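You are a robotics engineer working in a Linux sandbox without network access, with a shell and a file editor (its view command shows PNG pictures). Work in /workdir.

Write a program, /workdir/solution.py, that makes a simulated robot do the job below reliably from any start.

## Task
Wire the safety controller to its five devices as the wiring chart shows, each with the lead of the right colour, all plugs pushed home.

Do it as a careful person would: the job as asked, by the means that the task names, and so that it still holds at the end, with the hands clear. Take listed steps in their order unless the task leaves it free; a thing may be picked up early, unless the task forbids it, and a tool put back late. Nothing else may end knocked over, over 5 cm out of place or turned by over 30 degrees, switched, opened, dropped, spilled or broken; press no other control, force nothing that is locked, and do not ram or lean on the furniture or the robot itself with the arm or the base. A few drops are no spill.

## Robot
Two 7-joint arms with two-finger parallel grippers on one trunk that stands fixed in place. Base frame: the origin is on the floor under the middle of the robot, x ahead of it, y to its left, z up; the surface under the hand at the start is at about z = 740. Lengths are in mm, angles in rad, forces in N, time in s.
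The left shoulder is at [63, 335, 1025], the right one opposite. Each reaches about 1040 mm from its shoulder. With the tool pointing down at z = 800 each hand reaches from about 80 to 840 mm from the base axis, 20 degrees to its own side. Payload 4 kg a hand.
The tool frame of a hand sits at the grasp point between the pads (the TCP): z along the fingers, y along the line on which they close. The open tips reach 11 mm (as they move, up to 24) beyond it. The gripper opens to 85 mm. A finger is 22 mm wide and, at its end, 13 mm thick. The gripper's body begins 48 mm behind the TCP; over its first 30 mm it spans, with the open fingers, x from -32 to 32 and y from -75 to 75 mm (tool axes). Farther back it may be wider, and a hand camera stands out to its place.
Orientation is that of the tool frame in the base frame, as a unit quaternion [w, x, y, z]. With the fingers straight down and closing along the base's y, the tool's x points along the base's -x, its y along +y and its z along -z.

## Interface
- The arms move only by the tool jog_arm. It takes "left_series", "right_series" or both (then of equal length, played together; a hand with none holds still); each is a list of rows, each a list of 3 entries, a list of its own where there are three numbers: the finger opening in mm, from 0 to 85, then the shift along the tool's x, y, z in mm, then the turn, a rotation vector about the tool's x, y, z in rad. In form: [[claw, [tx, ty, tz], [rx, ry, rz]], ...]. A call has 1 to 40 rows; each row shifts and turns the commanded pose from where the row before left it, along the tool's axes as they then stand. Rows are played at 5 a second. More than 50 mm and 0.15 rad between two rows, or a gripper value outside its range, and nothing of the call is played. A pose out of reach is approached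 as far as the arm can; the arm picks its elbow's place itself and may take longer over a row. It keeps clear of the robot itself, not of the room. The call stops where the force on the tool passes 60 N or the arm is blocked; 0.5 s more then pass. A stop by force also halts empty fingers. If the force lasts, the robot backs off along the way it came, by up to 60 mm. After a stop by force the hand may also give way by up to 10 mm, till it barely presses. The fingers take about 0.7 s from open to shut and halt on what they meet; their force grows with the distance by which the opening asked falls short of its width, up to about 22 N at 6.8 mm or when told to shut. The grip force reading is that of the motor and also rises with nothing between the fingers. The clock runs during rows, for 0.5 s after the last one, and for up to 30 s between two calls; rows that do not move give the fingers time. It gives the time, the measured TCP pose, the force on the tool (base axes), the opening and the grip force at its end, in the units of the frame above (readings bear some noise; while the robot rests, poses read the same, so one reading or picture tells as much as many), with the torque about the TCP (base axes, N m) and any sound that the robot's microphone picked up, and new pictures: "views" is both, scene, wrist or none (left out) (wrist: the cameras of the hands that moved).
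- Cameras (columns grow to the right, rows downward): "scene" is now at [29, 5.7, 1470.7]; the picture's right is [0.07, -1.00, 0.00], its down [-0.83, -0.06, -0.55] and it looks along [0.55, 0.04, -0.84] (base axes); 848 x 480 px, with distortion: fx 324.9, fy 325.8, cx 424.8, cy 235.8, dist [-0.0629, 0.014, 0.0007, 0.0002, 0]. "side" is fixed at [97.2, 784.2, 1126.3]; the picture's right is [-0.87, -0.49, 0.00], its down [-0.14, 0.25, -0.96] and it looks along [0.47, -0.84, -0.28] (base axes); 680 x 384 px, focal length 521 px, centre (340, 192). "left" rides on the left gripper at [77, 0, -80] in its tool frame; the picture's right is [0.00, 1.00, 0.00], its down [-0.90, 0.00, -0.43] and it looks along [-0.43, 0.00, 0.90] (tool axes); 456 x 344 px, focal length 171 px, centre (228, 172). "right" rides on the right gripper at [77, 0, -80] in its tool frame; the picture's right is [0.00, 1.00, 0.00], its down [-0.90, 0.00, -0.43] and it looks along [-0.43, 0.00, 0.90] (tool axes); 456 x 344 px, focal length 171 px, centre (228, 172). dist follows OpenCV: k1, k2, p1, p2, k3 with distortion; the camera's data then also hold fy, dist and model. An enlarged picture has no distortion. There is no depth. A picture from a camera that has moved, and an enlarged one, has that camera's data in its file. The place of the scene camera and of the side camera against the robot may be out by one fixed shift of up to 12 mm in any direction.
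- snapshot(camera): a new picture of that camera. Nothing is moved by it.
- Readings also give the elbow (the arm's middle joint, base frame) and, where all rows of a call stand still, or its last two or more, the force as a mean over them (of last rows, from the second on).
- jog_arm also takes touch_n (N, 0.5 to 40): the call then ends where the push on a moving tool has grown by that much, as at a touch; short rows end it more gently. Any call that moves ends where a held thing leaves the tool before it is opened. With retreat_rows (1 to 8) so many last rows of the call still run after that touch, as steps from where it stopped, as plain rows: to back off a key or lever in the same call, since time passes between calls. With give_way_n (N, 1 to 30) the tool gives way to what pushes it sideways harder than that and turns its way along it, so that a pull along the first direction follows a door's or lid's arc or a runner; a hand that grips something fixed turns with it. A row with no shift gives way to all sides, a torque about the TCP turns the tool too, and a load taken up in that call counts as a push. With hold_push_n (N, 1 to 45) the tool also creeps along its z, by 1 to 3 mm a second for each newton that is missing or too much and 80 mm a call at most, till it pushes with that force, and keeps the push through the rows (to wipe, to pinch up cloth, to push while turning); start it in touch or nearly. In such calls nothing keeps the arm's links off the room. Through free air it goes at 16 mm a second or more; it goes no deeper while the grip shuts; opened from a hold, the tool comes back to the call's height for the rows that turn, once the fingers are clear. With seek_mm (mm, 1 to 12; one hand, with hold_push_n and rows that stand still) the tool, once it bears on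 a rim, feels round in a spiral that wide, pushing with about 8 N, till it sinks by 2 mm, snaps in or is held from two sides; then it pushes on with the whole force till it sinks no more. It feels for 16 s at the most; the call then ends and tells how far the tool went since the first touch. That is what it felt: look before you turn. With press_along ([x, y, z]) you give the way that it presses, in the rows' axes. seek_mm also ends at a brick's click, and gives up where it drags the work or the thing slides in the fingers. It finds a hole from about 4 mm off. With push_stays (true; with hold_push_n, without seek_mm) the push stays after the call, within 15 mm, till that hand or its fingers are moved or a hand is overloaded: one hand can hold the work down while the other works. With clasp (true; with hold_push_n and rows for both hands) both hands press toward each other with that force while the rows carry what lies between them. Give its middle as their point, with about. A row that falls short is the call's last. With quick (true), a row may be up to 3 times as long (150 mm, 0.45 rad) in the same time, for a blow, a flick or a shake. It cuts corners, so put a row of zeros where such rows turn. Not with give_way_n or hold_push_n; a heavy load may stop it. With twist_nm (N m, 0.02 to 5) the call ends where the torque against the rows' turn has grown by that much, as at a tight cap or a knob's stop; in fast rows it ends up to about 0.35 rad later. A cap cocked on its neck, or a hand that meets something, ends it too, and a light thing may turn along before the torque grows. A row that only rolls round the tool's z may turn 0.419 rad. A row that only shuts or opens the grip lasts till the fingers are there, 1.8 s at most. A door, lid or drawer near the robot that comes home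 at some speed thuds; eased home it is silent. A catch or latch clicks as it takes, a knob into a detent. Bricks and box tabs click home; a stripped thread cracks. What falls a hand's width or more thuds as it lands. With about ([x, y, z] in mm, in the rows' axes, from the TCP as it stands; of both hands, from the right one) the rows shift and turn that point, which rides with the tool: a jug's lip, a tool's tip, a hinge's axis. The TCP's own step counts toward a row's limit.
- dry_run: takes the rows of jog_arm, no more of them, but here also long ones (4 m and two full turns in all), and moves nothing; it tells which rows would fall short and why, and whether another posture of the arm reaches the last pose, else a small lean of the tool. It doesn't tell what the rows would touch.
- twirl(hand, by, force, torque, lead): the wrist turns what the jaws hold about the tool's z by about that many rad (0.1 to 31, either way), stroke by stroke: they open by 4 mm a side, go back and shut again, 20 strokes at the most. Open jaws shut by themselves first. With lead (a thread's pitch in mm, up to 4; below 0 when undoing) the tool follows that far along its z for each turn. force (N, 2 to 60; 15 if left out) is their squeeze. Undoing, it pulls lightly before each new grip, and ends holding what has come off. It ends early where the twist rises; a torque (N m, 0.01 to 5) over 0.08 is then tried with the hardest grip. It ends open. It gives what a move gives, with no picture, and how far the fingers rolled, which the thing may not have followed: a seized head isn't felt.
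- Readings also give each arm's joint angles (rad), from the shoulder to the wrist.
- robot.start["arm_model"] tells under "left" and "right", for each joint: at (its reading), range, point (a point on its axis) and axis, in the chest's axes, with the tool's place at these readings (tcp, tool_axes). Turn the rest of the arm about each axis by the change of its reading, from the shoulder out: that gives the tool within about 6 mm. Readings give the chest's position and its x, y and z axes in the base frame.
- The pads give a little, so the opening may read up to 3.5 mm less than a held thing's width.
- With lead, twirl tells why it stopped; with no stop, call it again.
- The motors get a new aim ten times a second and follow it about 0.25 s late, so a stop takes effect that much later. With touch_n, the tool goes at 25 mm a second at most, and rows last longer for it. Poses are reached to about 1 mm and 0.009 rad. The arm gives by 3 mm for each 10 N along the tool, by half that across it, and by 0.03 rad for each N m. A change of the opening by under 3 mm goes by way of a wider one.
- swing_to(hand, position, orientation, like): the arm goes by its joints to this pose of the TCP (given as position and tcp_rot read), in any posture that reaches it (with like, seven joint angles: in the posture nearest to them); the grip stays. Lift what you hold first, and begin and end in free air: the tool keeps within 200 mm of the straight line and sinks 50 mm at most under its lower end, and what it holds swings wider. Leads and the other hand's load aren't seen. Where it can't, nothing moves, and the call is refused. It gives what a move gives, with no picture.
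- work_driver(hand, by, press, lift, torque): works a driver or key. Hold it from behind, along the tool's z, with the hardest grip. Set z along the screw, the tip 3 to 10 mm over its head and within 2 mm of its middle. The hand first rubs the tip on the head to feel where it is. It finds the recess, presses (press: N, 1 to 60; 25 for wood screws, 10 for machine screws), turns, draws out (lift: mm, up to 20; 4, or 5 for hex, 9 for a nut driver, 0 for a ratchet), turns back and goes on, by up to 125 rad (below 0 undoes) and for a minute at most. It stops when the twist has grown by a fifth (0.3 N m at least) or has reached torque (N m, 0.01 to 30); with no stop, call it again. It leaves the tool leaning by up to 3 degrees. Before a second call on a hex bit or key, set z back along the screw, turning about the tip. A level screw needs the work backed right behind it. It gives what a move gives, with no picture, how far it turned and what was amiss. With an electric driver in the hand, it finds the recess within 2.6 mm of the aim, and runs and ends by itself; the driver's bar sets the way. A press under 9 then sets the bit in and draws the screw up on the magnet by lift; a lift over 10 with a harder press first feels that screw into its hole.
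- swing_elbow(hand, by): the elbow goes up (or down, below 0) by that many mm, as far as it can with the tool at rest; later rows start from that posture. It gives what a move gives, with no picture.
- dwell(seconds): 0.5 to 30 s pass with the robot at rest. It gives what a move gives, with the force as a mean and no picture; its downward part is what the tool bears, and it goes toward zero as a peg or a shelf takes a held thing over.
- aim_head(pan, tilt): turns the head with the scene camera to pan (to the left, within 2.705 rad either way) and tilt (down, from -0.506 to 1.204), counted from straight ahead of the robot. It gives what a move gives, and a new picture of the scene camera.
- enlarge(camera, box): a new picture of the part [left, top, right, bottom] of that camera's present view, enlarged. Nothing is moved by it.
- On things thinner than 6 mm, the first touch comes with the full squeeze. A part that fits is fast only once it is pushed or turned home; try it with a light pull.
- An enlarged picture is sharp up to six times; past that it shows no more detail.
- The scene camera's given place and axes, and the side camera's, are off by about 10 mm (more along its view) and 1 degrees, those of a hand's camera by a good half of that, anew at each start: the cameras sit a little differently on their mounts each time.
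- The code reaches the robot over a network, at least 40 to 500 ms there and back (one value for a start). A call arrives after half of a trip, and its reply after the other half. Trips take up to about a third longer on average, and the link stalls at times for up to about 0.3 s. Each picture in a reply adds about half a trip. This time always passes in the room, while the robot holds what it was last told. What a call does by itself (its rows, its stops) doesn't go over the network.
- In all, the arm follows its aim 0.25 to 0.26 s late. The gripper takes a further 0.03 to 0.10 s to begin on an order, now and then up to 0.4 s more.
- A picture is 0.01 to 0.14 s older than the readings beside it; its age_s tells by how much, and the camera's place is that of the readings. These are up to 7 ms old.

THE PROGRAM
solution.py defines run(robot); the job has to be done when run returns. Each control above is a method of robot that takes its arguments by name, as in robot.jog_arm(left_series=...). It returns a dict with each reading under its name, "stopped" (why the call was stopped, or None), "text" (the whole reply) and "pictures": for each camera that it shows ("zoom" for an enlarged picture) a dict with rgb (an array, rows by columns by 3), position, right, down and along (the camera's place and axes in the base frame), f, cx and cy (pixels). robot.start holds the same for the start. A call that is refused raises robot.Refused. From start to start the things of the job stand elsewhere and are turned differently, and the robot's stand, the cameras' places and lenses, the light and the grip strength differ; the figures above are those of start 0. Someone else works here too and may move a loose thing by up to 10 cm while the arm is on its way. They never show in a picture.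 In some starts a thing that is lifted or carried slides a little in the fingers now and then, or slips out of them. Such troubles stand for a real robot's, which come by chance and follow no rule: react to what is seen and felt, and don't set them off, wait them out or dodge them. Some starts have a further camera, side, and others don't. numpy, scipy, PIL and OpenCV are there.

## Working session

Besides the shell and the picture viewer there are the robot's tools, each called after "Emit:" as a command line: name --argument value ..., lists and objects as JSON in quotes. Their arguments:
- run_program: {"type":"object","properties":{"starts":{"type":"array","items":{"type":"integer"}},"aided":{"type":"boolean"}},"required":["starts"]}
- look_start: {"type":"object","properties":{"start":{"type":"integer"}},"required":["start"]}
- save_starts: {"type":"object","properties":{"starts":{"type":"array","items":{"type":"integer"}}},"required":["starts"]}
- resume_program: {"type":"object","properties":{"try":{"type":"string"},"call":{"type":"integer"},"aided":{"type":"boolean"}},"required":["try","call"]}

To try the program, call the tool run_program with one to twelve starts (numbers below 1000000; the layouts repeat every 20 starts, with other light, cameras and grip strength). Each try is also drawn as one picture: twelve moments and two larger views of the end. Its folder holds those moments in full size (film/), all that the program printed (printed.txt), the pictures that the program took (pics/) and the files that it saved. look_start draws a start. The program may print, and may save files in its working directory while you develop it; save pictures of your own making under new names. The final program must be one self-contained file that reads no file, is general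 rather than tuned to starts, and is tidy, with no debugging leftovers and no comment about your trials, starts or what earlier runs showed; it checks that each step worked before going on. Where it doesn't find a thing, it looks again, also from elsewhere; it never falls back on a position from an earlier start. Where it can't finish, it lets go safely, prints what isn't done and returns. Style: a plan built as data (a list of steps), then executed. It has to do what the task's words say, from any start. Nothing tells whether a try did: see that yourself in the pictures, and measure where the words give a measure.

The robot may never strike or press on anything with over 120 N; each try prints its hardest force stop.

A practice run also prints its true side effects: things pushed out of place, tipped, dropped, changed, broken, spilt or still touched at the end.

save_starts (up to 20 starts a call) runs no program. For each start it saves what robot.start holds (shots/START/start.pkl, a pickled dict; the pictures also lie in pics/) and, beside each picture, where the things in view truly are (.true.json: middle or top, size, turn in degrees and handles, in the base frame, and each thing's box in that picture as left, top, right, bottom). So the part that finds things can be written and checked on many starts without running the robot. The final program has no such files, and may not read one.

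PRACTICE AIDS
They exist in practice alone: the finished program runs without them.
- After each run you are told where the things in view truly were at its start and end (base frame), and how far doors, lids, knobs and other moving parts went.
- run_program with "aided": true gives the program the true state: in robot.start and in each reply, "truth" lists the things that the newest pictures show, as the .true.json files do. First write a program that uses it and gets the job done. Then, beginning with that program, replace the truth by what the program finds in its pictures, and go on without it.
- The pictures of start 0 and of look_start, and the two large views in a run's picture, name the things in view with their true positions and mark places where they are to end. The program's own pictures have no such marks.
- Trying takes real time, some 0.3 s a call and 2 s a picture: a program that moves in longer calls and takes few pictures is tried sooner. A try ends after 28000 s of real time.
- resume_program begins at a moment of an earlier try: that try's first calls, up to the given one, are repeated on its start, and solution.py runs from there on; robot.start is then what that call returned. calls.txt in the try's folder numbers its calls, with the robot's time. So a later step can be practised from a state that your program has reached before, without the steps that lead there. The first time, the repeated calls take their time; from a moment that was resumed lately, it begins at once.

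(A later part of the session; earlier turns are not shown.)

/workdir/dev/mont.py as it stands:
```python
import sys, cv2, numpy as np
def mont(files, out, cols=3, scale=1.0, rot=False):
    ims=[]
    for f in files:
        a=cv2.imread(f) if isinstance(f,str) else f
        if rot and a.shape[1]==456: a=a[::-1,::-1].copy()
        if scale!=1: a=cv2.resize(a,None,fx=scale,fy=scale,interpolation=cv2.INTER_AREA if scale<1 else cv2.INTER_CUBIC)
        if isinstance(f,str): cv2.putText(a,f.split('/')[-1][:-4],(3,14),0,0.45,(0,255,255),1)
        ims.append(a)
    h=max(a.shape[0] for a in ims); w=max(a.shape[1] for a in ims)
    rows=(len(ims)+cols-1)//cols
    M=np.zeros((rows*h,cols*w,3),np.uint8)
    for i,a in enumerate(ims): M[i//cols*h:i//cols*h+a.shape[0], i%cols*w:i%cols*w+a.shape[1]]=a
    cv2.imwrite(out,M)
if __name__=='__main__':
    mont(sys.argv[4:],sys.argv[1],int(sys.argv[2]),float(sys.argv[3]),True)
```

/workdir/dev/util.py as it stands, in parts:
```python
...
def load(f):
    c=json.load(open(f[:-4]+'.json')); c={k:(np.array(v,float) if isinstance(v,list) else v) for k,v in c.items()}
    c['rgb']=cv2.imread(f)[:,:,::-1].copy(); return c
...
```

```bash
cd /workdir; mkdir -p src; cat > src/a_head.py <<'EOF'
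"""Wire the safety controller to its five devices as the wiring chart shows.

Lengths are in mm, angles in rad, forces in N. The rail frame has its origin in
the mouth of the middle port, x into the sockets, y to the left and z up.
"""
from collections import namedtuple
from itertools import permutations, product

import cv2
import numpy as np
from scipy.ndimage import map_coordinates
from scipy.optimize import least_squares, linear_sum_assignment, minimize
from scipy.spatial import cKDTree
from scipy.spatial.transform import Rotation

# The rail: where its ten sockets sit along it, from the left.
SOCKET_Y = np.array([235.0, 155, 72, 36, 0, -36, -72, -155, -235, -315])
PORTS = (2, 3, 4, 5, 6)
DEVICES = (0, 1, 7, 8, 9)
DARK_FACES = (0, 9)
TABLE_Z = 740.0
SOCKET_HEIGHT = 49.5

# A plug, along its axis from its middle.
PLUG_HALF = 8.0
NOSE_TIP = 28.0
BODY = (-19.0, 11.0)
GRIP_AT = -4.0
SEATED_AT = -15.5

UP = np.array([0.0, 0.0, 1.0])
FINGERS_DOWN = np.diag([-1.0, 1.0, -1.0])
SIDES = {"left": 1, "right": -1}


class Trouble(Exception):
    """A step did not work out."""


def turn(vector):
    return Rotation.from_rotvec(vector).as_matrix()


def turn_between(a, b):
    return Rotation.from_matrix(a.T @ b).as_rotvec()


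def heading(yaw):
    return np.array([np.cos(yaw), np.sin(yaw), 0.0])


def wrapped(angle):
    return (angle + np.pi) % (2 * np.pi) - np.pi


def tool_axes(yaw, pitch):
    """The tool pointing down and tipped forward by pitch, facing along yaw."""
    return turn([0, 0, yaw]) @ turn([0, -pitch, 0]) @ FINGERS_DOWN


class Rail:
    """The pose of the rail that carries the controller and the devices."""

    def __init__(self, pose):
        self.pose = np.array(pose, float)
        self.origin, self.yaw = self.pose[:3], self.pose[3]
        self.axes = turn([0, 0, self.yaw])
        self.table = self.origin[2] - SOCKET_HEIGHT

    def point(self, x, y, z):
        return self.origin + np.stack(np.broadcast_arrays(x, y, z), -1) @ self.axes.T

    def local(self, points):
        return (points - self.origin) @ self.axes

    def socket(self, k):
        return self.point(0.0, SOCKET_Y[k], 0.0)

    def corners(self, xs, ys, zs):
        return self.point(*np.array(list(product(xs, ys, zs)), float).T)


class View:
    """A picture, and its camera as shifted and turned on its mount by `error`."""

    def __init__(self, picture, error=np.zeros(6)):
        axes = np.column_stack([picture[k] for k in ("right", "down", "along")])
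        self.picture, self.rgb = picture, picture["rgb"]
        self.position = np.asarray(picture["position"]) + axes @ error[:3]
        self.axes = axes @ turn(error[3:])
        self.f = np.array([picture["f"], picture.get("fy", picture["f"])])
        self.centre = np.array([picture["cx"], picture["cy"]])
        self.k1, self.k2 = picture.get("dist", (0.0, 0.0))[:2]
        self.size = np.array(self.rgb.shape[1::-1])

    def _bulge(self, xy):
        r2 = np.minimum((xy ** 2).sum(-1, keepdims=True), 4.0)
        return 1 + self.k1 * r2 + self.k2 * r2 ** 2

    def project(self, points):
        d = (points - self.position) @ self.axes
        xy = d[..., :2] / np.maximum(d[..., 2:], 1.0)
        return xy * self._bulge(xy) * self.f + self.centre

    def hit(self, pixel, z):
        """Where the ray through a pixel meets the level z."""
        xy = seen = (np.asarray(pixel) - self.centre) / self.f
        for _ in range(5):
            xy = seen / self._bulge(xy)
        ray = self.axes @ np.append(xy, 1.0)
        return self.position + ray * (z - self.position[2]) / ray[2]

    def shows(self, points, margin=0):
        uv = self.project(points)
        return ((uv > margin) & (uv < self.size - margin)).all(-1)

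    def sample(self, grid):
        """The colours at a two-dimensional grid of points."""
        uv = (self.project(grid) - 0.5).astype(np.float32)
        return cv2.remap(self.rgb, uv[..., 0], uv[..., 1], cv2.INTER_LINEAR, borderMode=cv2.BORDER_REPLICATE)
EOF
cat > src/b_rail.py <<'EOF'


# ---------------------------------------------------------------- the rail and the cameras

FACE_SCALE = 3
CAMERAS = ("scene", "left", "right")
MOUNT_SPREAD = np.array([[10, 10, 15, 0.02, 0.02, 0.02]] + [[6, 6, 12, 0.01, 0.01, 0.01]] * 2)


def round_pattern(radius, bright):
    steps = np.arange(-radius * FACE_SCALE, radius * FACE_SCALE + 1) / FACE_SCALE
    pattern = bright(np.hypot(*np.meshgrid(steps, steps))).astype(np.float32)
    return cv2.GaussianBlur(pattern, (0, 0), 0.6 * FACE_SCALE, borderType=cv2.BORDER_REPLICATE)


HOLE = round_pattern(7, lambda r: r > 4.7)
RING = round_pattern(12, lambda r: (r > 7.2) & (r < 9.7))


def face_picture(view, rail, y, z, half_width, half_height, scale=FACE_SCALE):
    """A grey picture of the devices' front around (y, z), as seen square on."""
    ys = y - np.arange(-half_width * scale, half_width * scale + 1) / scale
    zs = z - np.arange(-half_height * scale, half_height * scale + 1) / scale
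    return view.sample(rail.point(0.0, *np.meshgrid(ys, zs)))[..., :2].mean(-1).astype(np.float32)


def pattern_match(view, rail, pattern, y, z, half_width, half_height):
    radius = len(pattern) // 2 // FACE_SCALE
    picture = face_picture(view, rail, y, z, half_width + radius, half_height + radius)
    return cv2.matchTemplate(picture, pattern, cv2.TM_CCOEFF_NORMED)


def summit(score):
    """The best score, and its (y, z) from the middle of the map."""
    i, j = np.add(np.unravel_index(score[1:-1, 1:-1].argmax(), np.subtract(score.shape, 2)), 1)
    fine = [np.clip((a - c) / min(2 * (a - 2 * b + c), -1e-6), -0.5, 0.5)
            for a, b, c in (score[i, j - 1:j + 2], score[i - 1:i + 2, j])]
    return score[i, j], ((np.array(score.shape[::-1]) - 1) / 2 - [j, i] - fine) / FACE_SCALE


def controller_guess(view):
    """A rough rail pose from the largest yellow patch, or None."""
    hue, saturation, value = cv2.split(cv2.cvtColor(view.rgb, cv2.COLOR_RGB2HSV))
    mask = ((hue > 14) & (hue < 38) & (saturation > 110) & (value > 35)).astype(np.uint8)
    mask = cv2.morphologyEx(mask, cv2.MORPH_CLOSE, np.ones((3, 3)))
    mask = cv2.morphologyEx(mask, cv2.MORPH_OPEN, np.ones((7, 7)))
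    count, labels, stats, middles = cv2.connectedComponentsWithStats(mask)
    if count < 2:
        return None
    best = 1 + stats[1:, cv2.CC_STAT_AREA].argmax()
    level = TABLE_Z + 75
    outline = np.array([view.hit(p, level)[:2] for p in cv2.convexHull(cv2.findNonZero(
        (labels == best).astype(np.uint8)))[:, 0]], np.float32)
    box = cv2.boxPoints(cv2.minAreaRect(outline))
    side = max(box[1] - box[0], box[2] - box[1], key=np.linalg.norm)
    if not 150 < np.linalg.norm(side) < 270:
        return None
    yaw = np.arctan(-side[0] / side[1])
    middle = view.hit(middles[best], level) - 22 * heading(yaw)
    return Rail([middle[0], middle[1], TABLE_Z + SOCKET_HEIGHT, yaw])


def port_row_shift(view, rail, reach=35):
    """How far (y, z) the row of five ports is seen from where it was expected."""
    score = np.clip(pattern_match(view, rail, HOLE, 0, 0, 72 + reach, reach), 0, 1) ** 3
    score = cv2.GaussianBlur(cv2.dilate(score, np.ones((11, 11))), (0, 0), 3)
    width = 2 * reach * FACE_SCALE + 1
    starts = ((72 - SOCKET_Y[list(PORTS)]) * FACE_SCALE).astype(int)
    return summit(sum(score[:, s:s + width] for s in starts))[1]


def sockets_seen(view, rail, reach, shift=(0.0, 0.0)):
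    """{socket: pixel} for the empty sockets found within reach of their expected place."""
    found = {}
    for k, y in enumerate(SOCKET_Y):
        if view.shows(rail.point(0.0, y + shift[0], shift[1]), 12):
            pattern, least = (RING, 0.72) if k in DARK_FACES else (HOLE, 0.82)
            score, offset = summit(pattern_match(view, rail, pattern, y + shift[0], shift[1], reach, reach))
            if score > least:
                found[k] = view.project(rail.point(0.0, y + shift[0] + offset[0], shift[1] + offset[1]))
    return found


class Survey:
    """Fits the rail's pose and the cameras' mounting errors to the sockets seen in many pictures."""

    def __init__(self, rail):
        self.rail = rail
        self.errors = np.zeros((len(CAMERAS), 6))
        self.shots = []
        self.misfit = 0.0

    def view(self, camera, picture):
        return View(picture, self.errors[CAMERAS.index(camera)])

    def sightings(self, camera):
        return [len(found) for name, _, found in self.shots if name == camera]

    def add(self, camera, picture):
        view = self.view(camera, picture)
        shift = (0.0, 0.0) if self.sightings(camera) else port_row_shift(view, self.rail)
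        found = sockets_seen(view, self.rail, 9, shift)
        if len(found) >= (2 if self.sightings(camera) else 4):
            self.shots.append((camera, picture, found))
            self._fit()

    def polish(self):
        self.shots = [(camera, picture, sockets_seen(self.view(camera, picture), self.rail, 3))
                      for camera, picture, _ in self.shots]
        self.shots = [shot for shot in self.shots if shot[2]]
        self._fit()

    def _misses(self, x):
        rail, errors = Rail(x[:4]), x[4:].reshape(-1, 6)
        misses = []
        for camera, picture, found in self.shots:
            view = View(picture, errors[CAMERAS.index(camera)])
            points = rail.point(0.0, SOCKET_Y[list(found)], 0.0)
            mm = np.linalg.norm(points - view.position, axis=1, keepdims=True) / view.f
            misses.append(((view.project(points) - list(found.values())) * mm).ravel()
                          / (0.6 if camera == "scene" else 0.3))
        return np.concatenate(misses)

    def _fit(self):
        def cost(x):
            height = (x[2] - TABLE_Z - SOCKET_HEIGHT) / 5
            return np.concatenate([self._misses(x), x[4:] / MOUNT_SPREAD.ravel(), [height]])

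        scale = np.concatenate([[1, 1, 1, 0.005], MOUNT_SPREAD.ravel() / 5])
        x = least_squares(cost, np.concatenate([self.rail.pose, self.errors.ravel()]), loss="soft_l1",
                          x_scale=scale, ftol=1e-5, max_nfev=40).x
        self.rail, self.errors = Rail(x[:4]), x[4:].reshape(-1, 6)
        self.misfit = np.median(np.abs(self._misses(x)))
EOF
cat > dev/t3.py <<'EOF'
import pickle,time
exec(open('src/a_head.py').read()+open('src/b_rail.py').read())
np.set_printoptions(suppress=True,precision=2,linewidth=170)
for st in (0,6,8,15):
    d=pickle.load(open(f'runs/005_start{st}/data.pkl','rb')); t=time.time()
    s=Survey(controller_guess(View(d['full']))); g=s.rail.pose
    s.add('scene',d['rail'])
    for c in ('left','right'):
        for p in d[c][:5]: s.add(c,p)
    s.polish(); k=[1,1,1,57.3,57.3,57.3]
    print(st,g*[1,1,1,57.3],s.rail.pose*[1,1,1,57.3],s.errors[1]*k,s.errors[2]*k,round(s.misfit,2),round(time.time()-t,1),[''.join(map(str,f)) for _,_,f in s.shots])
EOF
python3 dev/t3.py; grep -o "stopped in row.*" runs/004_start0/printed.txt | head -1
```

```text
0 [651.04 130.16 789.5    1.3 ] [642.73 130.36 789.42   0.1 ] [ 5.37 -3.54 -7.95  0.51  0.01  0.07] [ 0.88 -1.5  -4.84  0.41 -0.14 -0.4 ] 0.39 4.2 ['0123456789', '012345678', '01234', '234567', '0123567', '02367', '123456789', '6789', '2345679', '23456789', '2346789']
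6 [681.81 -73.58 789.5    0.17] [692.31 -69.91 789.78  -0.08] [  1.38  -1.79 -21.93   0.01  -0.04  -0.33] [-0.86  0.48 -6.83  0.06 -0.14 -0.21] 0.28 4.5 ['123456789', '012345678', '02345', '23467', '023467', '023467', '123456789', '5679', '23467', '234679', '234679']
8 [651.96 -45.46 789.5   -0.05] [692.76 -69.34 789.22  -0.12] [-1.87 -4.11  2.42  0.33 -0.69 -0.1 ] [-1.57 -1.61  6.03 -0.43 -0.42  0.1 ] 0.43 4.5 ['0123456789', '012345678', '012345', '1236', '012367', '012367', '0123456789', '3456789', '23567', '2356789', '25679']
15 [629.84  79.63 789.5   -0.03] [642.51  80.45 789.19   0.09] [-5.79 -0.9   0.39 -0.28  0.49  0.04] [-0.65  4.69 -4.   -0.7   0.74  0.28] 0.3 4.0 ['0123456789', '012345678', '0234', '23467', '02367', '023467', '123456789', '5679', '23467', '234679', '234679']
stopped in row 7 (left hand): the force on the tool changed by as much as was asked; the commanded pose now lies on the row's line, as far along as the tool got t 10.0
```

```bash
cd /workdir; sed -i 's/def port_row_shift(view, rail, reach=35)/def port_row_shift(view, rail, reach=60)/' src/b_rail.py; cat > src/e_hand.py <<'EOF'


# ---------------------------------------------------------------- the hands

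ELBOW_OUT = [-0.9, 0.6, -1.5, 1.7, 0.6, 1.45, 2.3]
PARK = np.array([330.0, 460.0, 1080.0])
OPEN = 85.0


class Hand:
    """One arm. `aim` and `aim_axes` are where its tool would rest with no load on it."""

    def __init__(self, robot, side):
        self.robot, self.side = robot, side
        self.reply = robot.start
        self.aim, self.aim_axes = self.position, self.axes
        self.opening = min(self.width, OPEN)
        self.home = PARK * [1, SIDES[side], 1], tool_axes(0.2 * SIDES[side], 0.0)
        self.parked = False

    def reading(self, name):
        return self.reply[f"{self.side}_{name}"]

    @property
    def position(self):
        return np.array(self.reading("position"), float)

    @property
    def axes(self):
        return Rotation.from_quat(np.roll(self.reading("tcp_rot"), -1)).as_matrix()

    @property
    def width(self):
        return self.reading("width")

    @property
    def force(self):
        return np.array(self.reply.get(f"{self.side}_mean force", self.reading("ft_force")), float)

    def rows(self, path, step):
        """Rows that lead from the present aim through the poses of the path."""
        rows, position, axes = [], self.aim, self.aim_axes
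        for goal, goal_axes in path:
            shift, spin = goal - position, turn_between(axes, goal_axes)
            count = int(max(1, np.ceil(np.linalg.norm(shift) / step), np.ceil(np.linalg.norm(spin) / min(0.12, step / 150))))
            for i in range(count):
                now = axes @ turn(spin * i / count)
                rows.append([float(self.opening), (now.T @ shift / count).tolist(), (spin / count).tolist()])
            position, axes = goal, goal_axes
        return rows

    def still(self, count):
        return [[float(self.opening), [0.0] * 3, [0.0] * 3]] * count

    def play(self, rows, **options):
        """Plays rows; returns why they were stopped, or None."""
        self.parked = False
        for first in range(0, len(rows), 40):
            self.reply = self.robot.jog_arm(**{f"{self.side}_series": rows[first:first + 40]}, **options)
            log(self.side, 't', self.reply['clock'], 'p', self.position, 'F', self.force, 'w', self.width, self.reply['stopped'], [l for l in self.reply['text'].split('\n') if l.startswith('heard')], options.get('touch_n', ''))  # DEV
            if self.reply["stopped"]:
                self.aim, self.aim_axes = self.position, self.axes
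                return self.reply["stopped"]
        return None

    def follow(self, path, step=40, rest=1, **options):
        rows = self.rows(path, step) + self.still(rest)
        self.aim, self.aim_axes = path[-1]
        return self.play(rows, **options)

    def move(self, position, axes=None, **options):
        return self.follow([(position, self.aim_axes if axes is None else axes)], **options)

    def travel(self, position, axes=None, **options):
        """A move through free air that has to arrive."""
        stopped = self.move(position, axes, **options)
        if stopped:
            raise Trouble(f"the {self.side} hand was stopped: {stopped}")

    def settle(self, point=np.zeros(3), within=0.4):
        """In free air: trims the tool until a point fixed to it (tool axes) lies where it is meant to."""
        goal, goal_axes = self.aim, self.aim_axes
        for _ in range(3):
            miss = goal + goal_axes @ point - self.position - self.axes @ point
            if np.linalg.norm(miss) < within:
                return
            if np.linalg.norm(turn_between(self.axes, goal_axes)) > 0.015:
                self.aim, self.aim_axes = self.position, self.axes
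            else:
                self.aim = goal - miss
            self.travel(goal, goal_axes, step=10)

    def grip(self, opening):
        self.opening = opening
        self.play(self.still(4))

    def park(self):
        if not self.parked:
            self.travel(*self.home)
            self.parked = True

    def take_posture(self):
        """Parks the hand with the elbow out, which leaves the wrist room to turn both ways."""
        position, axes = self.home
        self.travel(position)
        orientation = np.roll(Rotation.from_matrix(axes).as_quat(), 1)
        self.reply = self.robot.swing_to(hand=self.side, position=position.tolist(),
                                         orientation=orientation.tolist(), like=ELBOW_OUT)
        self.aim, self.aim_axes = position, axes
        self.parked = True
EOF
cat > dev/devlog.py <<'EOF'


import pickle
np.set_printoptions(suppress=True, precision=1, linewidth=200)
LOG = open('log.txt', 'w')
def log(*a):
    print(*a, file=LOG, flush=True)
def keep(name, thing):
    pickle.dump(thing, open(name + '.pkl', 'wb'))
EOF
cat > dev/aided.py <<'EOF'


def enlarged(robot, camera, view, points):
    uv = view.project(points)
    box = np.concatenate([np.clip(uv.min(0), 0, view.size - 20), np.clip(uv.max(0), 20, view.size)])
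    return robot.enlarge(camera=camera, box=[int(v) for v in box.round()])

def grasp_pose(point, yaw, pitch):
    axes = tool_axes(yaw, pitch)
    reach = 24.0 - (PLUG_HALF - 1.5 - 11 * np.sin(pitch)) / np.cos(pitch)
    return point - reach * axes[:, 2], axes, reach

def run(robot):
    hands = {s: Hand(robot, s) for s in SIDES}
    for h in hands.values(): h.take_posture()
    full = robot.aim_head(pan=0.0, tilt=0.9)['pictures']['scene']
    rail = controller_guess(View(full)); survey = Survey(rail)
    pic = enlarged(robot, 'scene', View(full), rail.corners([0, 50], [-380, 300], [-50, 90]))['pictures']['zoom']
    survey.add('scene', pic)
    for s, sg in SIDES.items():
        h = hands[s]; y0 = 50 if sg > 0 else -110
        for (dx, dy, dz, yaw, pit) in [(-140, 40 * sg, 130, 0, 0.55), (-90, y0 + 20 * sg, 75, -0.6 * sg, 0.45), (-90, y0 - 50 * sg, 75, 0.5 * sg, 0.45), (-110, y0, 40, 0, 0.8), (-60, y0 + 40 * sg, 60, 0, 0.2)]:
            h.travel(survey.rail.point(dx, dy, dz), tool_axes(yaw, pit), rest=2, views='wrist')
            survey.add(s, h.reply['pictures'][s])
        h.park()
    survey.polish(); rail = survey.rail
    log('rail', rail.pose * [1, 1, 1, 57.3], survey.errors * [1, 1, 1, 57.3, 57.3, 57.3], survey.misfit, [''.join(map(str, f)) for _, _, f in survey.shots])
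    fv = survey.view('scene', full)
    chart = enlarged(robot, 'scene', fv, np.array([rail.point(x, y, z) for y in (-270, 190) for x, z in ((70, 20), (250, 310))]))['pictures']['zoom']
    keep('survey', dict(full=full, chart=chart, shots=survey.shots, errors=survey.errors, pose=rail.pose))
    n = 0
    def overview():
        nonlocal n
        for h in hands.values(): h.park()
        r = [enlarged(robot, 'scene', fv, rail.corners([-340, 10], ys, [-50])) for ys in ([-60, 400], [-460, 0])]
        truth = {(t['name'], tuple(t['centre'])): t for x in r for t in x['truth'] if 'plug' in t['name']}
        keep(f'over{n:02d}', dict(pics=[x['pictures']['zoom'] for x in r], truth=list(truth.values()))); n += 1
        return list(truth.values())
    for colour, sockets in (('white', (6, 9)), ('red', (1, 2)), ('blue', (5, 7)), ('green', (4, 8)), ('yellow', (0, 3))):
        todo = list(sockets)
        for end in range(2):
            plugs = sorted([t for t in overview() if t['name'].startswith(colour) and rail.local(np.array(t['centre']))[2] < -12], key=lambda t: -t['centre'][1])
            if not plugs: break
            if len(todo) == 2 and len(plugs) == 2:
                i = 0 if np.mean([rail.socket(k)[1] for k in todo]) > np.mean([t['centre'][1] for t in plugs]) else 1
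            else: i = 0
            t, k = plugs[i], todo.pop(i)
            c = np.array(t['centre']); yaw = wrapped(np.radians(t['yaw'] + 90))
            log('==', colour, k, rail.local(c), t['yaw'] + 90, t['tilt'])
            h = hands['left' if c[1] + rail.socket(k)[1] > 0 else 'right']
            try:
                pitch = 0.3
                p, R, reach = grasp_pose(c + GRIP_AT * heading(yaw), yaw, pitch)
                h.opening = 30
                h.travel(p + 80 * UP, R, views='wrist')
                z = robot.enlarge(camera=h.side, box=[114, 70, 342, 242])
                keep(f'near{n:02d}', dict(side=h.side, pics=[h.reply['pictures'][h.side], z['pictures']['zoom']], truth=z['truth'], target=t))
                h.travel(p + 25 * UP, step=20); h.settle(within=1)
                h.move(p, step=6, touch_n=6)
                h.grip(0)
                z0 = robot.enlarge(camera=h.side, box=[183, 185, 273, 255])
                S, Rs, _ = grasp_pose(rail.point(SEATED_AT + GRIP_AT, SOCKET_Y[k], 0), rail.yaw, pitch)
                back = -20 * rail.axes[:, 0]
                high = S[2] + 24
                off = h.axes.T @ (c + GRIP_AT * heading(yaw) - h.position); off[1] = 0
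                S = rail.point(SEATED_AT + GRIP_AT, SOCKET_Y[k], 0) - Rs @ off
                p0 = h.aim
                st = h.follow([(np.append(p0[:2], high), R), (np.append((S + 2.5 * back)[:2], high), Rs), (np.append((S + back)[:2], high), Rs), (S + back, Rs)], step=12, touch_n=8)
                if st: raise Trouble(st)
                nose = off + Rs.T @ rail.axes[:, 0] * 32
                h.settle(nose)
                z1 = robot.enlarge(camera=h.side, box=[183, 185, 273, 255])
                keep(f'held{n:02d}', dict(side=h.side, pics=[z0['pictures']['zoom'], z1['pictures']['zoom']], truth=[z0['truth'], z1['truth']], target=t, k=k))
                h.move(S - 0.7 * back, step=2, touch_n=18)
                log('  depth', rail.local(h.position) - rail.local(S), 'snap' in h.reply['text'], h.reply['stopped'] is not None)
                h.play(h.still(3))
                h.grip(22)
                z1 = robot.enlarge(camera=h.side, box=[153, 170, 303, 283])
                log('  truth', [(rail.local(np.array(t['centre'])), t['yaw'], t['tilt']) for t in z1['truth'] if t['name'] == colour + ' plug'])
                h.travel(h.aim - 60 * h.aim_axes[:, 2], step=12)
            except Trouble as e:
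                log('  trouble', e); print(colour, k, e)
                h.grip(30); h.move(h.aim + 80 * UP)
    overview()
EOF
cat src/a_head.py dev/devlog.py src/b_rail.py src/e_hand.py dev/aided.py > solution.py
```

```text
(no output)
```

Emit:
run_program --starts '[0,9]' --aided true

```text
start 0: the program crashed; ended at 325 s after 164 calls; force stops 0; side effects: none; picture: runs/006_start0/film.png
truly, at the start (base frame, mm): red lead middle [451.0, 256.0, 743.0]; red plug middle [540.0, 349.0, 748.0], turned -57.0 degrees; red plug middle [574.0, 299.0, 748.0], turned -55.0 degrees; yellow lead middle [420.0, 104.0, 743.0]; yellow plug middle [544.0, 140.0, 748.0], turned -87.0 degrees; yellow plug middle [547.0, 80.0, 748.0], turned -87.0 degrees; green lead middle [405.0, -91.0, 744.0]; green plug middle [525.0, -140.0, 748.0], turned -125.0 degrees; green plug middle [491.0, -189.0, 748.0], turned -124.0 degrees; blue lead middle [408.0, 240.0, 745.0]; blue plug middle [539.0, 241.0, 748.0], turned -98.0 degrees; blue plug middle [523.0, 184.0, 748.0], turned -101.0 degrees; white lead middle [357.0, -65.0, 745.0]; white plug middle [465.0, 21.0, 748.0], turned -64.0 degrees; white plug middle [477.0, -43.0, 748.0], turned -65.0 degrees
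truly, at the end (base frame, mm): red lead middle [507.0, 232.0, 772.0]; red plug middle [627.0, 285.0, 790.0], turned -90.0 degrees; red plug middle [626.0, 201.0, 791.0], turned -88.0 degrees; yellow lead middle [420.0, 104.0, 743.0]; yellow plug middle [544.0, 140.0, 748.0], turned -87.0 degrees; yellow plug middle [547.0, 80.0, 748.0], turned -87.0 degrees; green lead middle [554.0, -32.0, 750.0]; green plug middle [541.0, -148.0, 748.0], turned 162.0 degrees; green plug middle [521.0, -161.0, 748.0], turned 170.0 degrees; blue lead middle [404.0, 195.0, 743.0]; blue plug middle [534.0, 196.0, 748.0], turned -91.0 degrees; blue plug middle [524.0, 178.0, 748.0], turned -87.0 degrees; white lead middle [546.0, -59.0, 777.0]; white plug middle [627.0, 58.0, 790.0], turned -89.0 degrees; white plug middle [624.0, -185.0, 790.0], turned -89.0 degrees; wiring chart middle [806.0, 90.0, 913.0], turned -90.0 degrees
blue 5 stopped in row 11 (left hand): the force on the tool changed by as much as was asked; the commanded pose now lies on the row's line, as far along as the tool got
green 4 stopped in row 10 (right hand): the force on the tool changed by as much as was asked; the commanded pose now lies on the row's line, as far along as the tool got
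Traceback (most recent call last):
  File "solution.py", line 414, in run
    plugs = sorted([t for t in overview() if t['name'].startswith(colour) and rail.local(np.array(t['centre']))[2] < -12], key=lambda t: -t['centre'][1])
                               ~~~~~~~~^^
  File "solution.py", line 406, in overview
    for h in hands.values(): h.park()
                             ~~~~~~^^
  File "solution.py", line 361, in park
    self.travel(*self.home)
    ~~~~~~~~~~~^^^^^^^^^^^^
  File "solution.py", line 340, in travel
    raise Trouble(f"the {self.side} hand was stopped: {stopped}")
<run_path>.Trouble: the right hand was stopped: stopped in row 4 (right hand): the held thing left the tool; the commanded pose is now the measured one

start 9: the program ran to its end; ended at 482 s after 215 calls; force stops 0; side effects: none; picture: runs/006_start9/film.png
truly, at the start (base frame, mm): red lead middle [367.0, 216.0, 743.0]; red plug middle [490.0, 260.0, 748.0], turned -84.0 degrees; red plug middle [496.0, 200.0, 748.0], turned -84.0 degrees; yellow lead middle [414.0, -43.0, 743.0]; yellow plug middle [518.0, 33.0, 748.0], turned -67.0 degrees; yellow plug middle [541.0, -22.0, 748.0], turned -67.0 degrees; green lead middle [371.0, -299.0, 743.0]; green plug middle [486.0, -238.0, 748.0], turned -76.0 degrees; green plug middle [501.0, -296.0, 748.0], turned -76.0 degrees; blue lead middle [383.0, 133.0, 743.0]; blue plug middle [512.0, 150.0, 748.0], turned -96.0 degrees; blue plug middle [506.0, 91.0, 748.0], turned -96.0 degrees; white lead middle [317.0, -141.0, 743.0]; white plug middle [439.0, -95.0, 748.0], turned -83.0 degrees; white plug middle [446.0, -154.0, 748.0], turned -83.0 degrees; wiring chart middle [755.0, -24.0, 913.0], turned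 -91.0 degrees
truly, at the end (base frame, mm): red lead middle [453.0, 117.0, 755.0]; red plug middle [577.0, 185.0, 790.0], turned -90.0 degrees; red plug middle [567.0, 96.0, 748.0], turned -60.0 degrees; yellow lead middle [432.0, 23.0, 743.0]; yellow plug middle [564.0, 67.0, 748.0], turned -81.0 degrees; yellow plug middle [550.0, -25.0, 748.0], turned -89.0 degrees; green lead middle [458.0, 99.0, 771.0]; green plug middle [575.0, 30.0, 790.0], turned -91.0 degrees; green plug middle [465.0, -19.0, 753.0], turned -141.0 degrees; blue lead middle [448.0, 14.0, 755.0]; blue plug middle [577.0, -6.0, 790.0], turned -90.0 degrees; blue plug middle [530.0, -86.0, 748.0], turned -131.0 degrees; white lead middle [462.0, -173.0, 758.0]; white plug middle [565.0, -42.0, 748.0], turned -69.0 degrees; white plug middle [576.0, -285.0, 790.0], turned -89.0 degrees
green 8 stopped in row 6 (right hand): the force on the tool changed by as much as was asked; the commanded pose now lies on the row's line, as far along as the tool got
yellow 0 stopped in row 19 (left hand): the force on the tool changed by as much as was asked; the commanded pose now lies on the row's line, as far along as the tool got
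```

```bash
cd /workdir; for d in $(ls -d runs/* | tail -2); do echo $d; grep -v "^left\|^right" $d/log.txt | cut -c1-200; done
```

```text
runs/006_start0
rail [642.4 130.6 790.    0. ] [[ -7.    3.2 -10.7  -0.7   0.3   0.6]
 [  5.8  -2.7  -8.5   0.7  -0.1   0.1]
 [  1.3  -1.6  -5.4   0.4  -0.2  -0.4]] 0.29942385743509436 ['0123456789', '123456789', '123456', '234567', '012345678', '023567', '0123456789', '345678', '234567', '123456789', '234579']
== white 9 [-165.6 -173.4  -42. ] 25.0 90
  depth [ 0.  -0.2  0.2] True True
  truth [(array([-174.5, -107.4,  -42. ]), -49.0, 90), (array([ -15.7, -315.5,   -0. ]), -90.0, 90)]
== white 6 [-174.5 -107.4  -42. ] 41.0 90
  depth [-0.6 -0.2 -0. ] True True
  truth [(array([-15.5, -72.5,  -0. ]), -90.0, 90), (array([ -15.7, -315.5,   -0. ]), -90.0, 90)]
== red 2 [-68.3 168.5 -42. ] 35.0 90
  depth [ 0.6 -0.2  0.2] True True
  truth [(array([-102.2,  218.5,  -42. ]), -58.0, 90), (array([-15.4,  71.5,  -0. ]), -90.0, 90)]
== red 1 [-102.2  218.5  -42. ] 32.0 90
  depth [ 0.  -0.4 -0.5] True True
  truth [(array([-15.3, 154.5,  -0. ]), -90.0, 90), (array([-15.4,  71.5,  -0. ]), -90.0, 90)]
== blue 7 [-118.4   52.5  -42. ] -1.0 90
  depth [7.1 0.4 0.3] False False
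  truth [(array([-108.4,   65.5,  -42. ]), -89.0, 90), (array([-118.4,   45.5,  -42. ]), -88.0, 90)]
== blue 5 [-108.4   65.5  -42. ] 1.0 90
  trouble stopped in row 11 (left hand): the force on the tool changed by as much as was asked; the commanded pose now lies on the row's line, as far along as the tool got
== green 4 [-116.6 -269.5  -42. ] -50.0 90
  trouble stopped in row 10 (right hand): the force on the tool changed by as much as was asked; the commanded pose now lies on the row's line, as far along as the tool got
== green 8 [-117.6 -270.5  -42. ] -66.0 90
  depth [ 8.2 -4.8 -5.1] False False
  truth [(array([-104.6, -276.5,  -42. ]), 172.0, 90), (array([-123.7, -293.5,  -42. ]), 172.0, 90)]
runs/006_start9
rail [592.1  30.1 788.7  -0. ] [[-7.8  2.8  1.4 -0.6 -1.4 -1.3]
 [ 0.  -4.3 -5.3  0.4  0.1 -0.3]
 [-2.4 -2.4  0.3  0.2 -0.3  0.1]] 0.2649098270740803 ['0123456789', '0123456789', '1234568', '234567', '012345678', '0123567', '0123456789', '345678', '2345679', '123456789', '234579']
== white 9 [-146.1 -184.2  -40.7] 7.0 90
  depth [0.7 0.5 1.2] True True
  truth [(array([-150.1, -123.2,  -40.7]), -35.0, 90), (array([ -15. , -315.1,    1.3]), -90.0, 91)]
== white 6 [-150.1 -123.2  -40.7] 55.0 90
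  depth [-11.    0.7  -1.6] False True
  truth [(array([-22.1, -80.1, -40.7]), -49.0, 90), (array([ -15. , -315.1,    1.3]), -90.0, 91)]
== red 2 [-96.1 169.8 -40.7] 6.0 90
  depth [-12.   -0.5  -2. ] False True
  truth [(array([-99.2, 229.8, -40.7]), -59.0, 90), (array([-27.1,  78.9, -40.7]), -91.0, 90)]
== red 1 [-99.2 229.8 -40.7] 31.0 90
  depth [ 0.5 -0.3  0.5] True True
  truth [(array([-15.1, 154.9,   0.3]), -90.0, 91), (array([-27.1,  78.9, -40.7]), -91.0, 90)]
== blue 7 [-86.1  60.9 -40.7] -6.0 90
  depth [-10.8   0.1  -0.9] False True
  truth [(array([-81.1, 119.9, -40.7]), -56.0, 90), (array([ -29.1, -147.1,  -40.7]), -118.0, 89)]
== blue 5 [-81.1 119.9 -40.7] 34.0 90
  depth [0.2 0.4 0.4] True True
  truth [(array([-15.1, -36.1,   0.3]), -90.0, 92), (array([ -29.1, -146.1,  -40.7]), -118.0, 90)]
== green 4 [-106.  -268.2  -40.7] 14.0 90
  depth [1.2 0.3 0.7] True True
  truth [(array([-15.1,  -0.1,   1.3]), -90.0, 90), (array([ -60. , -316.1,  -40.7]), -151.0, 90)]
== green 8 [ -60.  -316.1  -40.7] -61.0 90
  trouble stopped in row 6 (right hand): the force on the tool changed by as much as was asked; the commanded pose now lies on the row's line, as far along as the tool got
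== yellow 0 [-73.1   2.9 -40.7] 23.0 90
  trouble stopped in row 19 (left hand): the force on the tool changed by as much as was asked; the commanded pose now lies on the row's line, as far along as the tool got
== yellow 3 [-50.1 118.9 -40.7] 36.0 90
  depth [-11.1  -1.5  -2. ] False True
  truth [(array([-28.1,  36.9, -40.7]), -81.0, 90), (array([-42.1, -55.1, -40.7]), -89.0, 90)]
```

```bash
cd /workdir; ls -l --time-style=full-iso runs/006_start*/{survey,over00,over05,over07}.pkl runs/006_start*/film.png| awk '{print $7,$9}'; sed -n '/== white 9/,/== red 2/p' runs/006_start9/log.txt | cut -c1-150; python3 -c "
import sys; sys.path.insert(0,'dev')
exec(open('src/a_head.py').read())
from mont import mont
import pickle,glob
for run in ('006_start0','006_start9'):
    s=pickle.load(open(f'runs/{run}/survey.pkl','rb')); rail=Rail(s['pose']); ims=[]
    for f in sorted(glob.glob(f'runs/{run}/over*.pkl')):
        d=pickle.load(open(f,'rb')); k=.8
        xs=np.arange(30,-330,-1/k); out=[]
        for p,ys in zip(d['pics'],(np.arange(340,-30,-1/k),np.arange(-30,-420,-1/k))):
            Y,X=np.meshgrid(ys,xs); out.append(View(p,s['errors'][0]).sample(rail.point(X,Y,-42.)))
        ims.append(np.hstack(out)[:,:,::-1].copy())
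    mont(ims,f'v/{run}.png',3)
"
```

```text
00:00:00.000000000 runs/006_start0/film.png
10:59:03.227719870 runs/006_start0/over00.pkl
11:05:11.123732549 runs/006_start0/over05.pkl
11:06:54.655736117 runs/006_start0/over07.pkl
10:58:59.739719750 runs/006_start0/survey.pkl
00:00:00.000000000 runs/006_start9/film.png
10:58:46.135719281 runs/006_start9/over00.pkl
11:06:08.542208036 runs/006_start9/over05.pkl
11:09:56.759742394 runs/006_start9/over07.pkl
10:58:41.955719137 runs/006_start9/survey.pkl
== white 9 [-146.1 -184.2  -40.7] 7.0 90
right t 65.4 p [ 433.  -153.6  847.6] F [ 0.3  0.5 -0.8] w 30.0 None [] 
right t 68.0 p [ 435.1 -151.8  792. ] F [ 0.2 -0.3  0. ] w 30.0 None [] 
right t 69.3 p [ 436.3 -155.1  793.4] F [ 0.3 -0.1 -0.1] w 30.0 None [] 
right t 71.5 p [ 436.  -158.5  768.4] F [ 0.6 -0.7 -0.7] w 30.0 None [] 6
right t 73.4 p [ 436.2 -158.6  768.6] F [ 0.1 -0.1  0.1] w 16.0 None [] 
right t 86.1 p [ 546.2 -288.2  810.2] F [ 0.8 -0.4 -0.7] w 16.0 None [] 8
right t 87.6 p [ 546.8 -285.3  808.8] F [ 0.5 -0.1 -1. ] w 16.0 None [] 
right t 88.9 p [ 546.8 -285.2  808.8] F [-0.7 -0.2 -0.5] w 16.0 None [] 
right t 90.3 p [ 545.8 -283.9  810.1] F [-0.2  0.7  0.1] w 16.0 None [] 
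right t 95.3 p [ 566.9 -284.4  810.5] F [-1.2 -1.3  2.6] w 16.0 stopped in row 16 (right hand): the force on the tool changed by as much as was asked;
  depth [0.7 0.5 1.2] True True
right t 96.9 p [ 566.9 -284.7  810.5] F [-1.6 -2.5  2.1] w 16.0 None [] 
right t 99.0 p [ 566.8 -283.3  809.4] F [-0.3 -0.3  0.1] w 22.1 None [] 
  truth [(array([-150.1, -123.2,  -40.7]), -35.0, 90), (array([ -15. , -315.1,    1.3]), -90.0, 91)]
right t 101.7 p [ 549.8 -282.6  866.2] F [0.2 0.7 0.3] w 22.1 None [] 
right t 104.8 p [ 330.8 -464.8 1076.6] F [ 0.4  0.2 -0.6] w 22.1 None [] 
== white 6 [-150.1 -123.2  -40.7] 55.0 90
right t 109.8 p [ 432.6 -101.3  847.1] F [ 0.6 -0.3 -0.4] w 29.8 None [] 
right t 112.4 p [434.5 -99.4 792. ] F [-0.3 -0.1 -0.8] w 29.8 None [] 
right t 113.8 p [ 436.5 -101.6  793.4] F [0.6 0.3 0.1] w 29.8 None [] 
right t 116.0 p [ 437.6 -101.8  768.2] F [-0.2 -0.5  0.7] w 29.8 None [] 6
right t 117.9 p [ 437.7 -101.9  768.4] F [ 0.   0.1 -0.1] w 15.9 None [] 
right t 128.5 p [548.9 -42.2 811.8] F [ 0.3  0.2 -0.5] w 15.9 None [] 8
right t 129.9 p [547.7 -41.4 808.6] F [ 0.1 -0.5 -0.1] w 15.9 None [] 
right t 131.2 p [546.5 -43.4 809.6] F [0.7 0.1 0. ] w 15.9 None [] 
right t 132.5 p [546.5 -41.  808.3] F [ 0.4 -0.1 -1. ] w 15.9 None [] 
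right t 136.6 p [556.  -41.2 807.6] F [-2.7  0.   0.1] w 15.9 stopped in row 12 (right hand): the force on the tool changed by as much as was asked; t
  depth [-11.    0.7  -1.6] False True
right t 138.2 p [555.9 -41.7 807.6] F [-2.2  0.6 -0.3] w 15.9 None [] 
right t 140.2 p [556.6 -42.  808.1] F [-0.4 -0.1 -0.1] w 22.1 None [] 
  truth [(array([-22.1, -80.1, -40.7]), -49.0, 90), (array([ -15. , -315.1,    1.3]), -90.0, 91)]
right t 143.2 p [540.1 -42.4 863.9] F [ 0.   0.4 -0.1] w 22.1 None [] 
right t 147.0 p [ 325.4 -459.6 1075. ] F [ 0.6 -0.5 -1. ] w 22.1 None [] 
== red 2 [-96.1 169.8 -40.7] 6.0 90
```

View /workdir/v/006_start9.png

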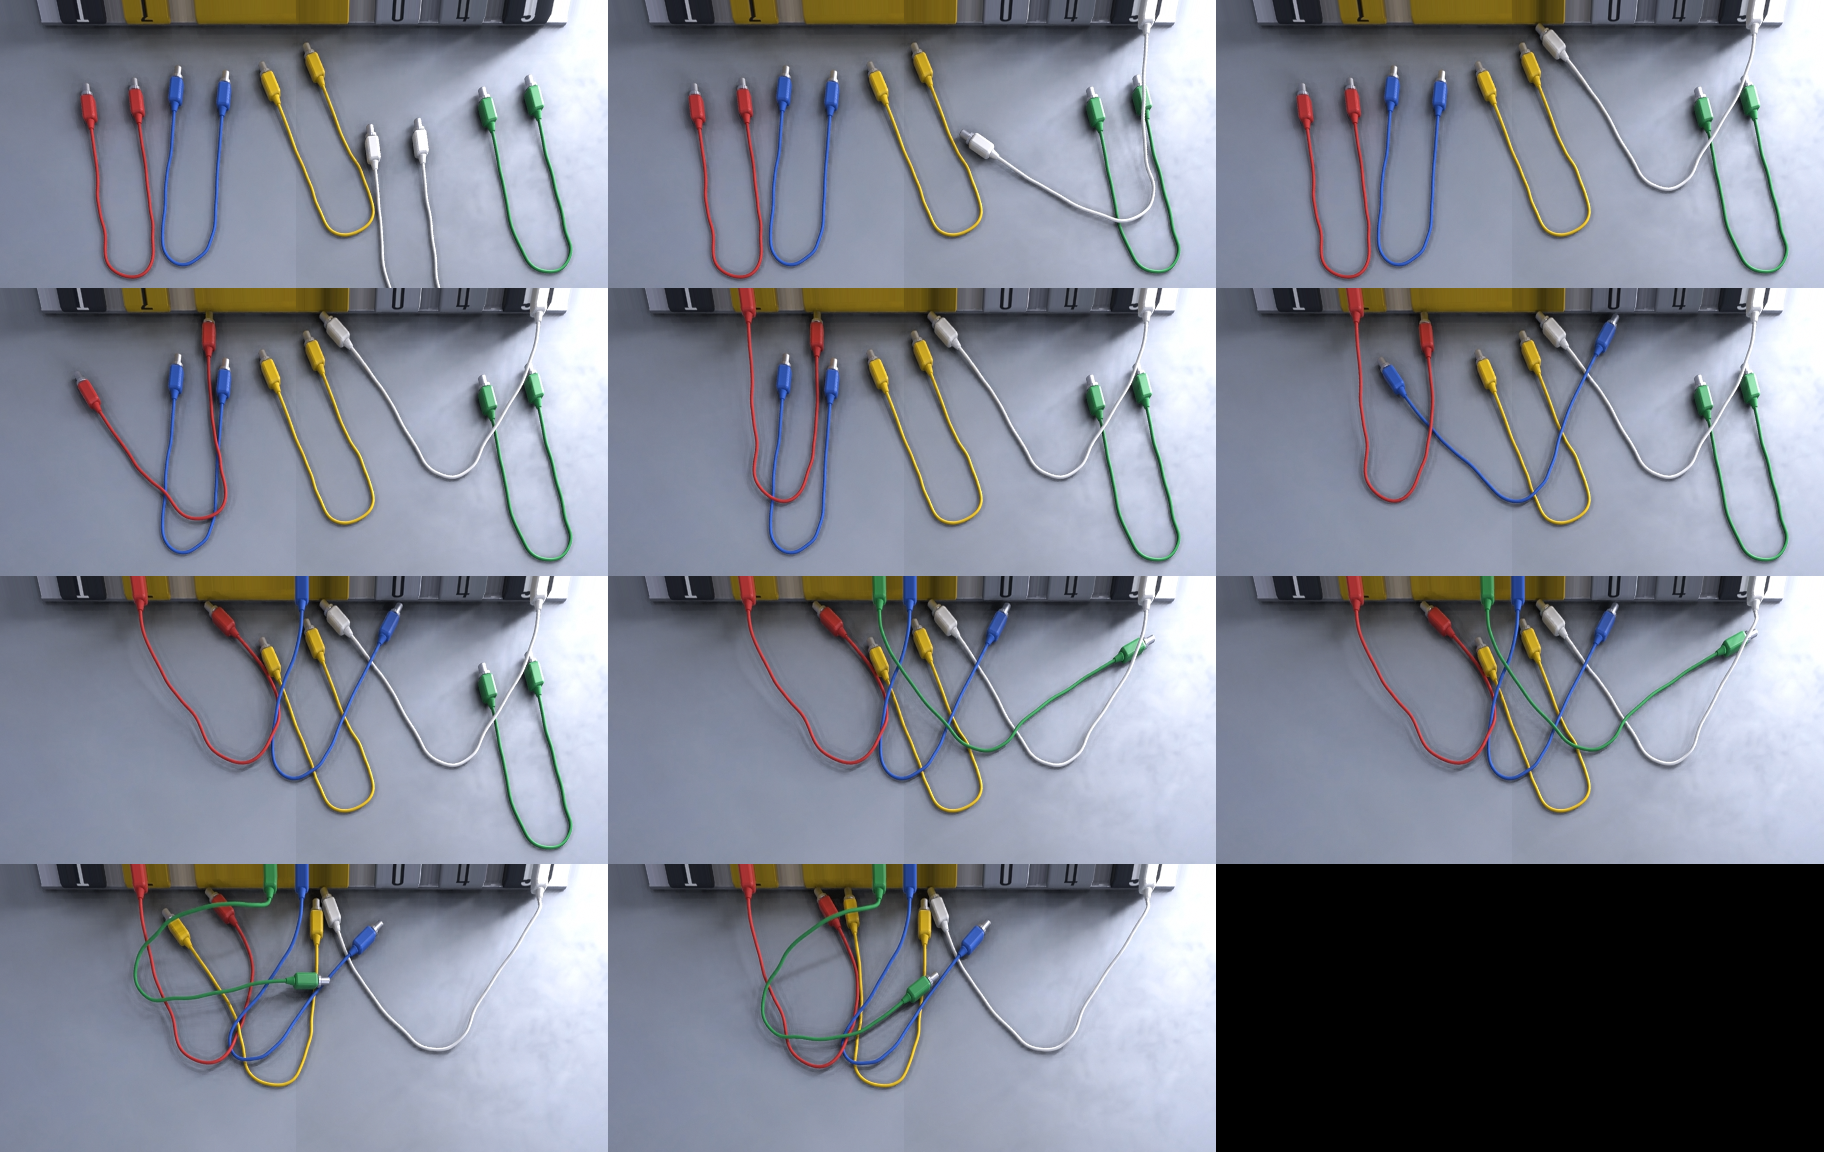

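View /workdir/v/006_start0.png

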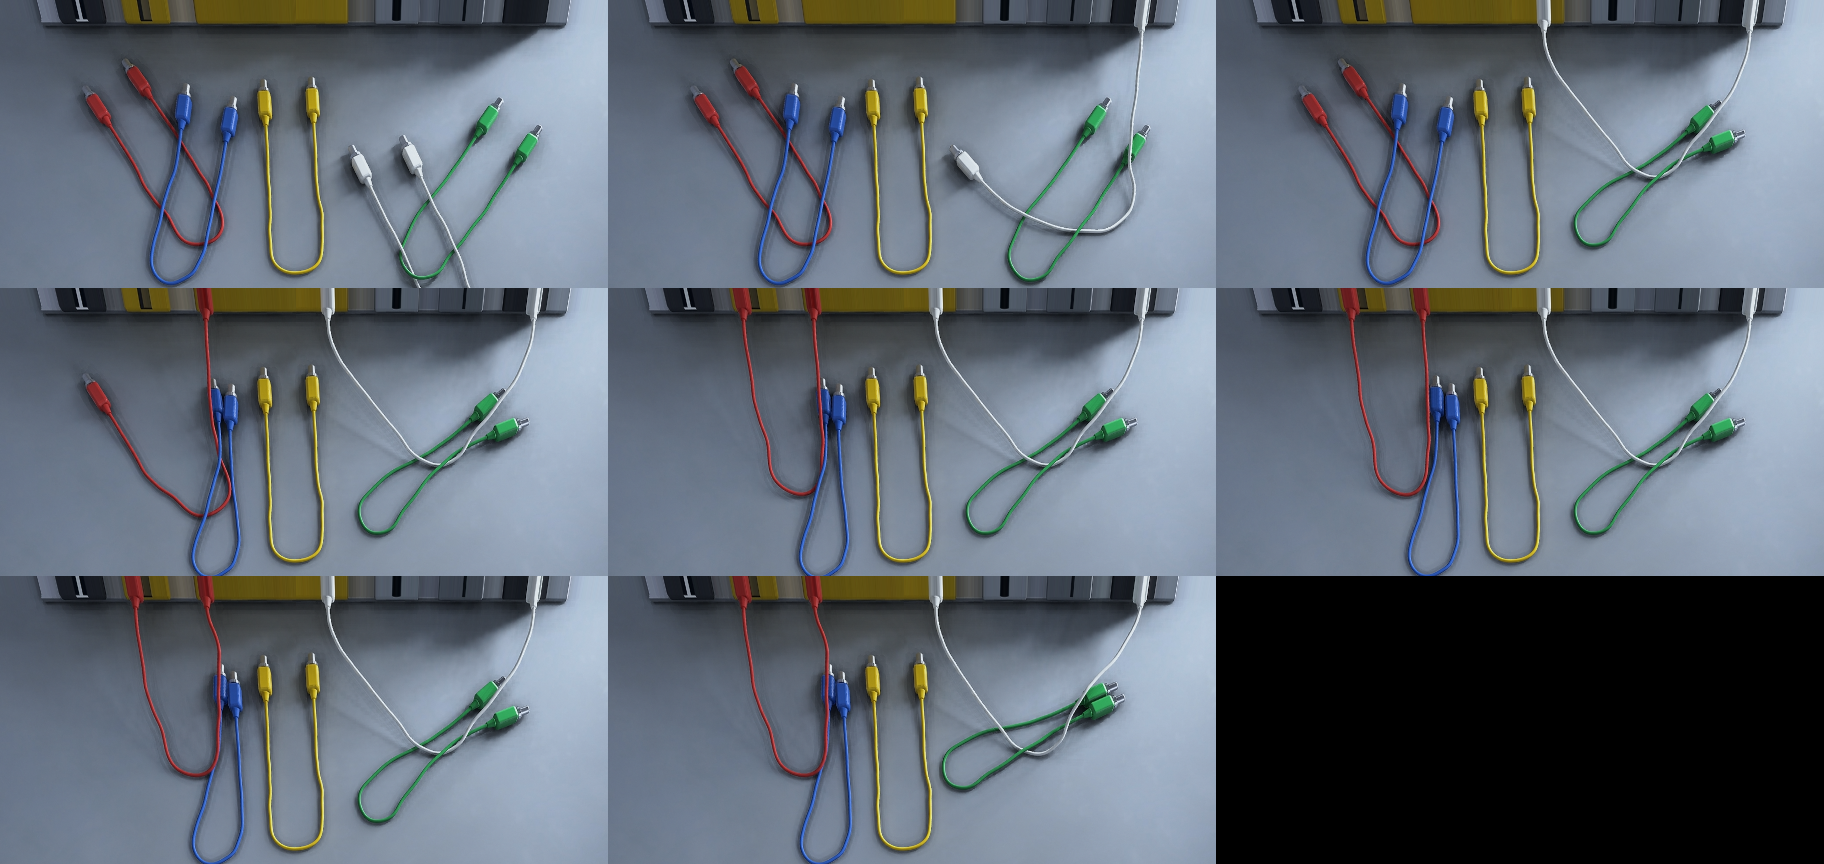

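```bash
cd /workdir; cat > dev/x.py <<'EOF'
def run(robot):
    h = Hand(robot, 'right'); h.take_posture(); h.opening = 30
    def show(tag):
        log(tag, h.reply['clock'], 'err', h.position - h.aim, 'rot', turn_between(h.aim_axes, h.axes) * 1000, h.reading('joint angles'))
    for p, yaw in (([436, -154, 900], 0.1), ([530, -42, 860], 0), ([500, -280, 860], -0.5)):
        h.travel(np.array(p, float), tool_axes(yaw, 0.3), rest=0); show('arrive')
        for i in range(4):
            h.play(h.still(1)); show(' still')
        for d in ([0, 0, -20], [0, 1, 0], [0, 1, 0], [0, -1, 0], [0, -1, 0], [0, 0, 1], [0, 0, 1], [0, 0, -1], [0, 0, -1], [4, 0, 0], [4, 0, 0], [4, 0, 0]):
            h.move(h.aim + d, step=10, rest=0); show(f' {d}')
        h.move(h.aim - [15, 0, 0], step=2, rest=0, touch_n=10); show(' touchmove')
        h.play(h.still(1)); show(' still')
EOF
cat src/a_head.py dev/devlog.py src/b_rail.py src/e_hand.py dev/x.py > solution.py
```

```text
(no output)
```

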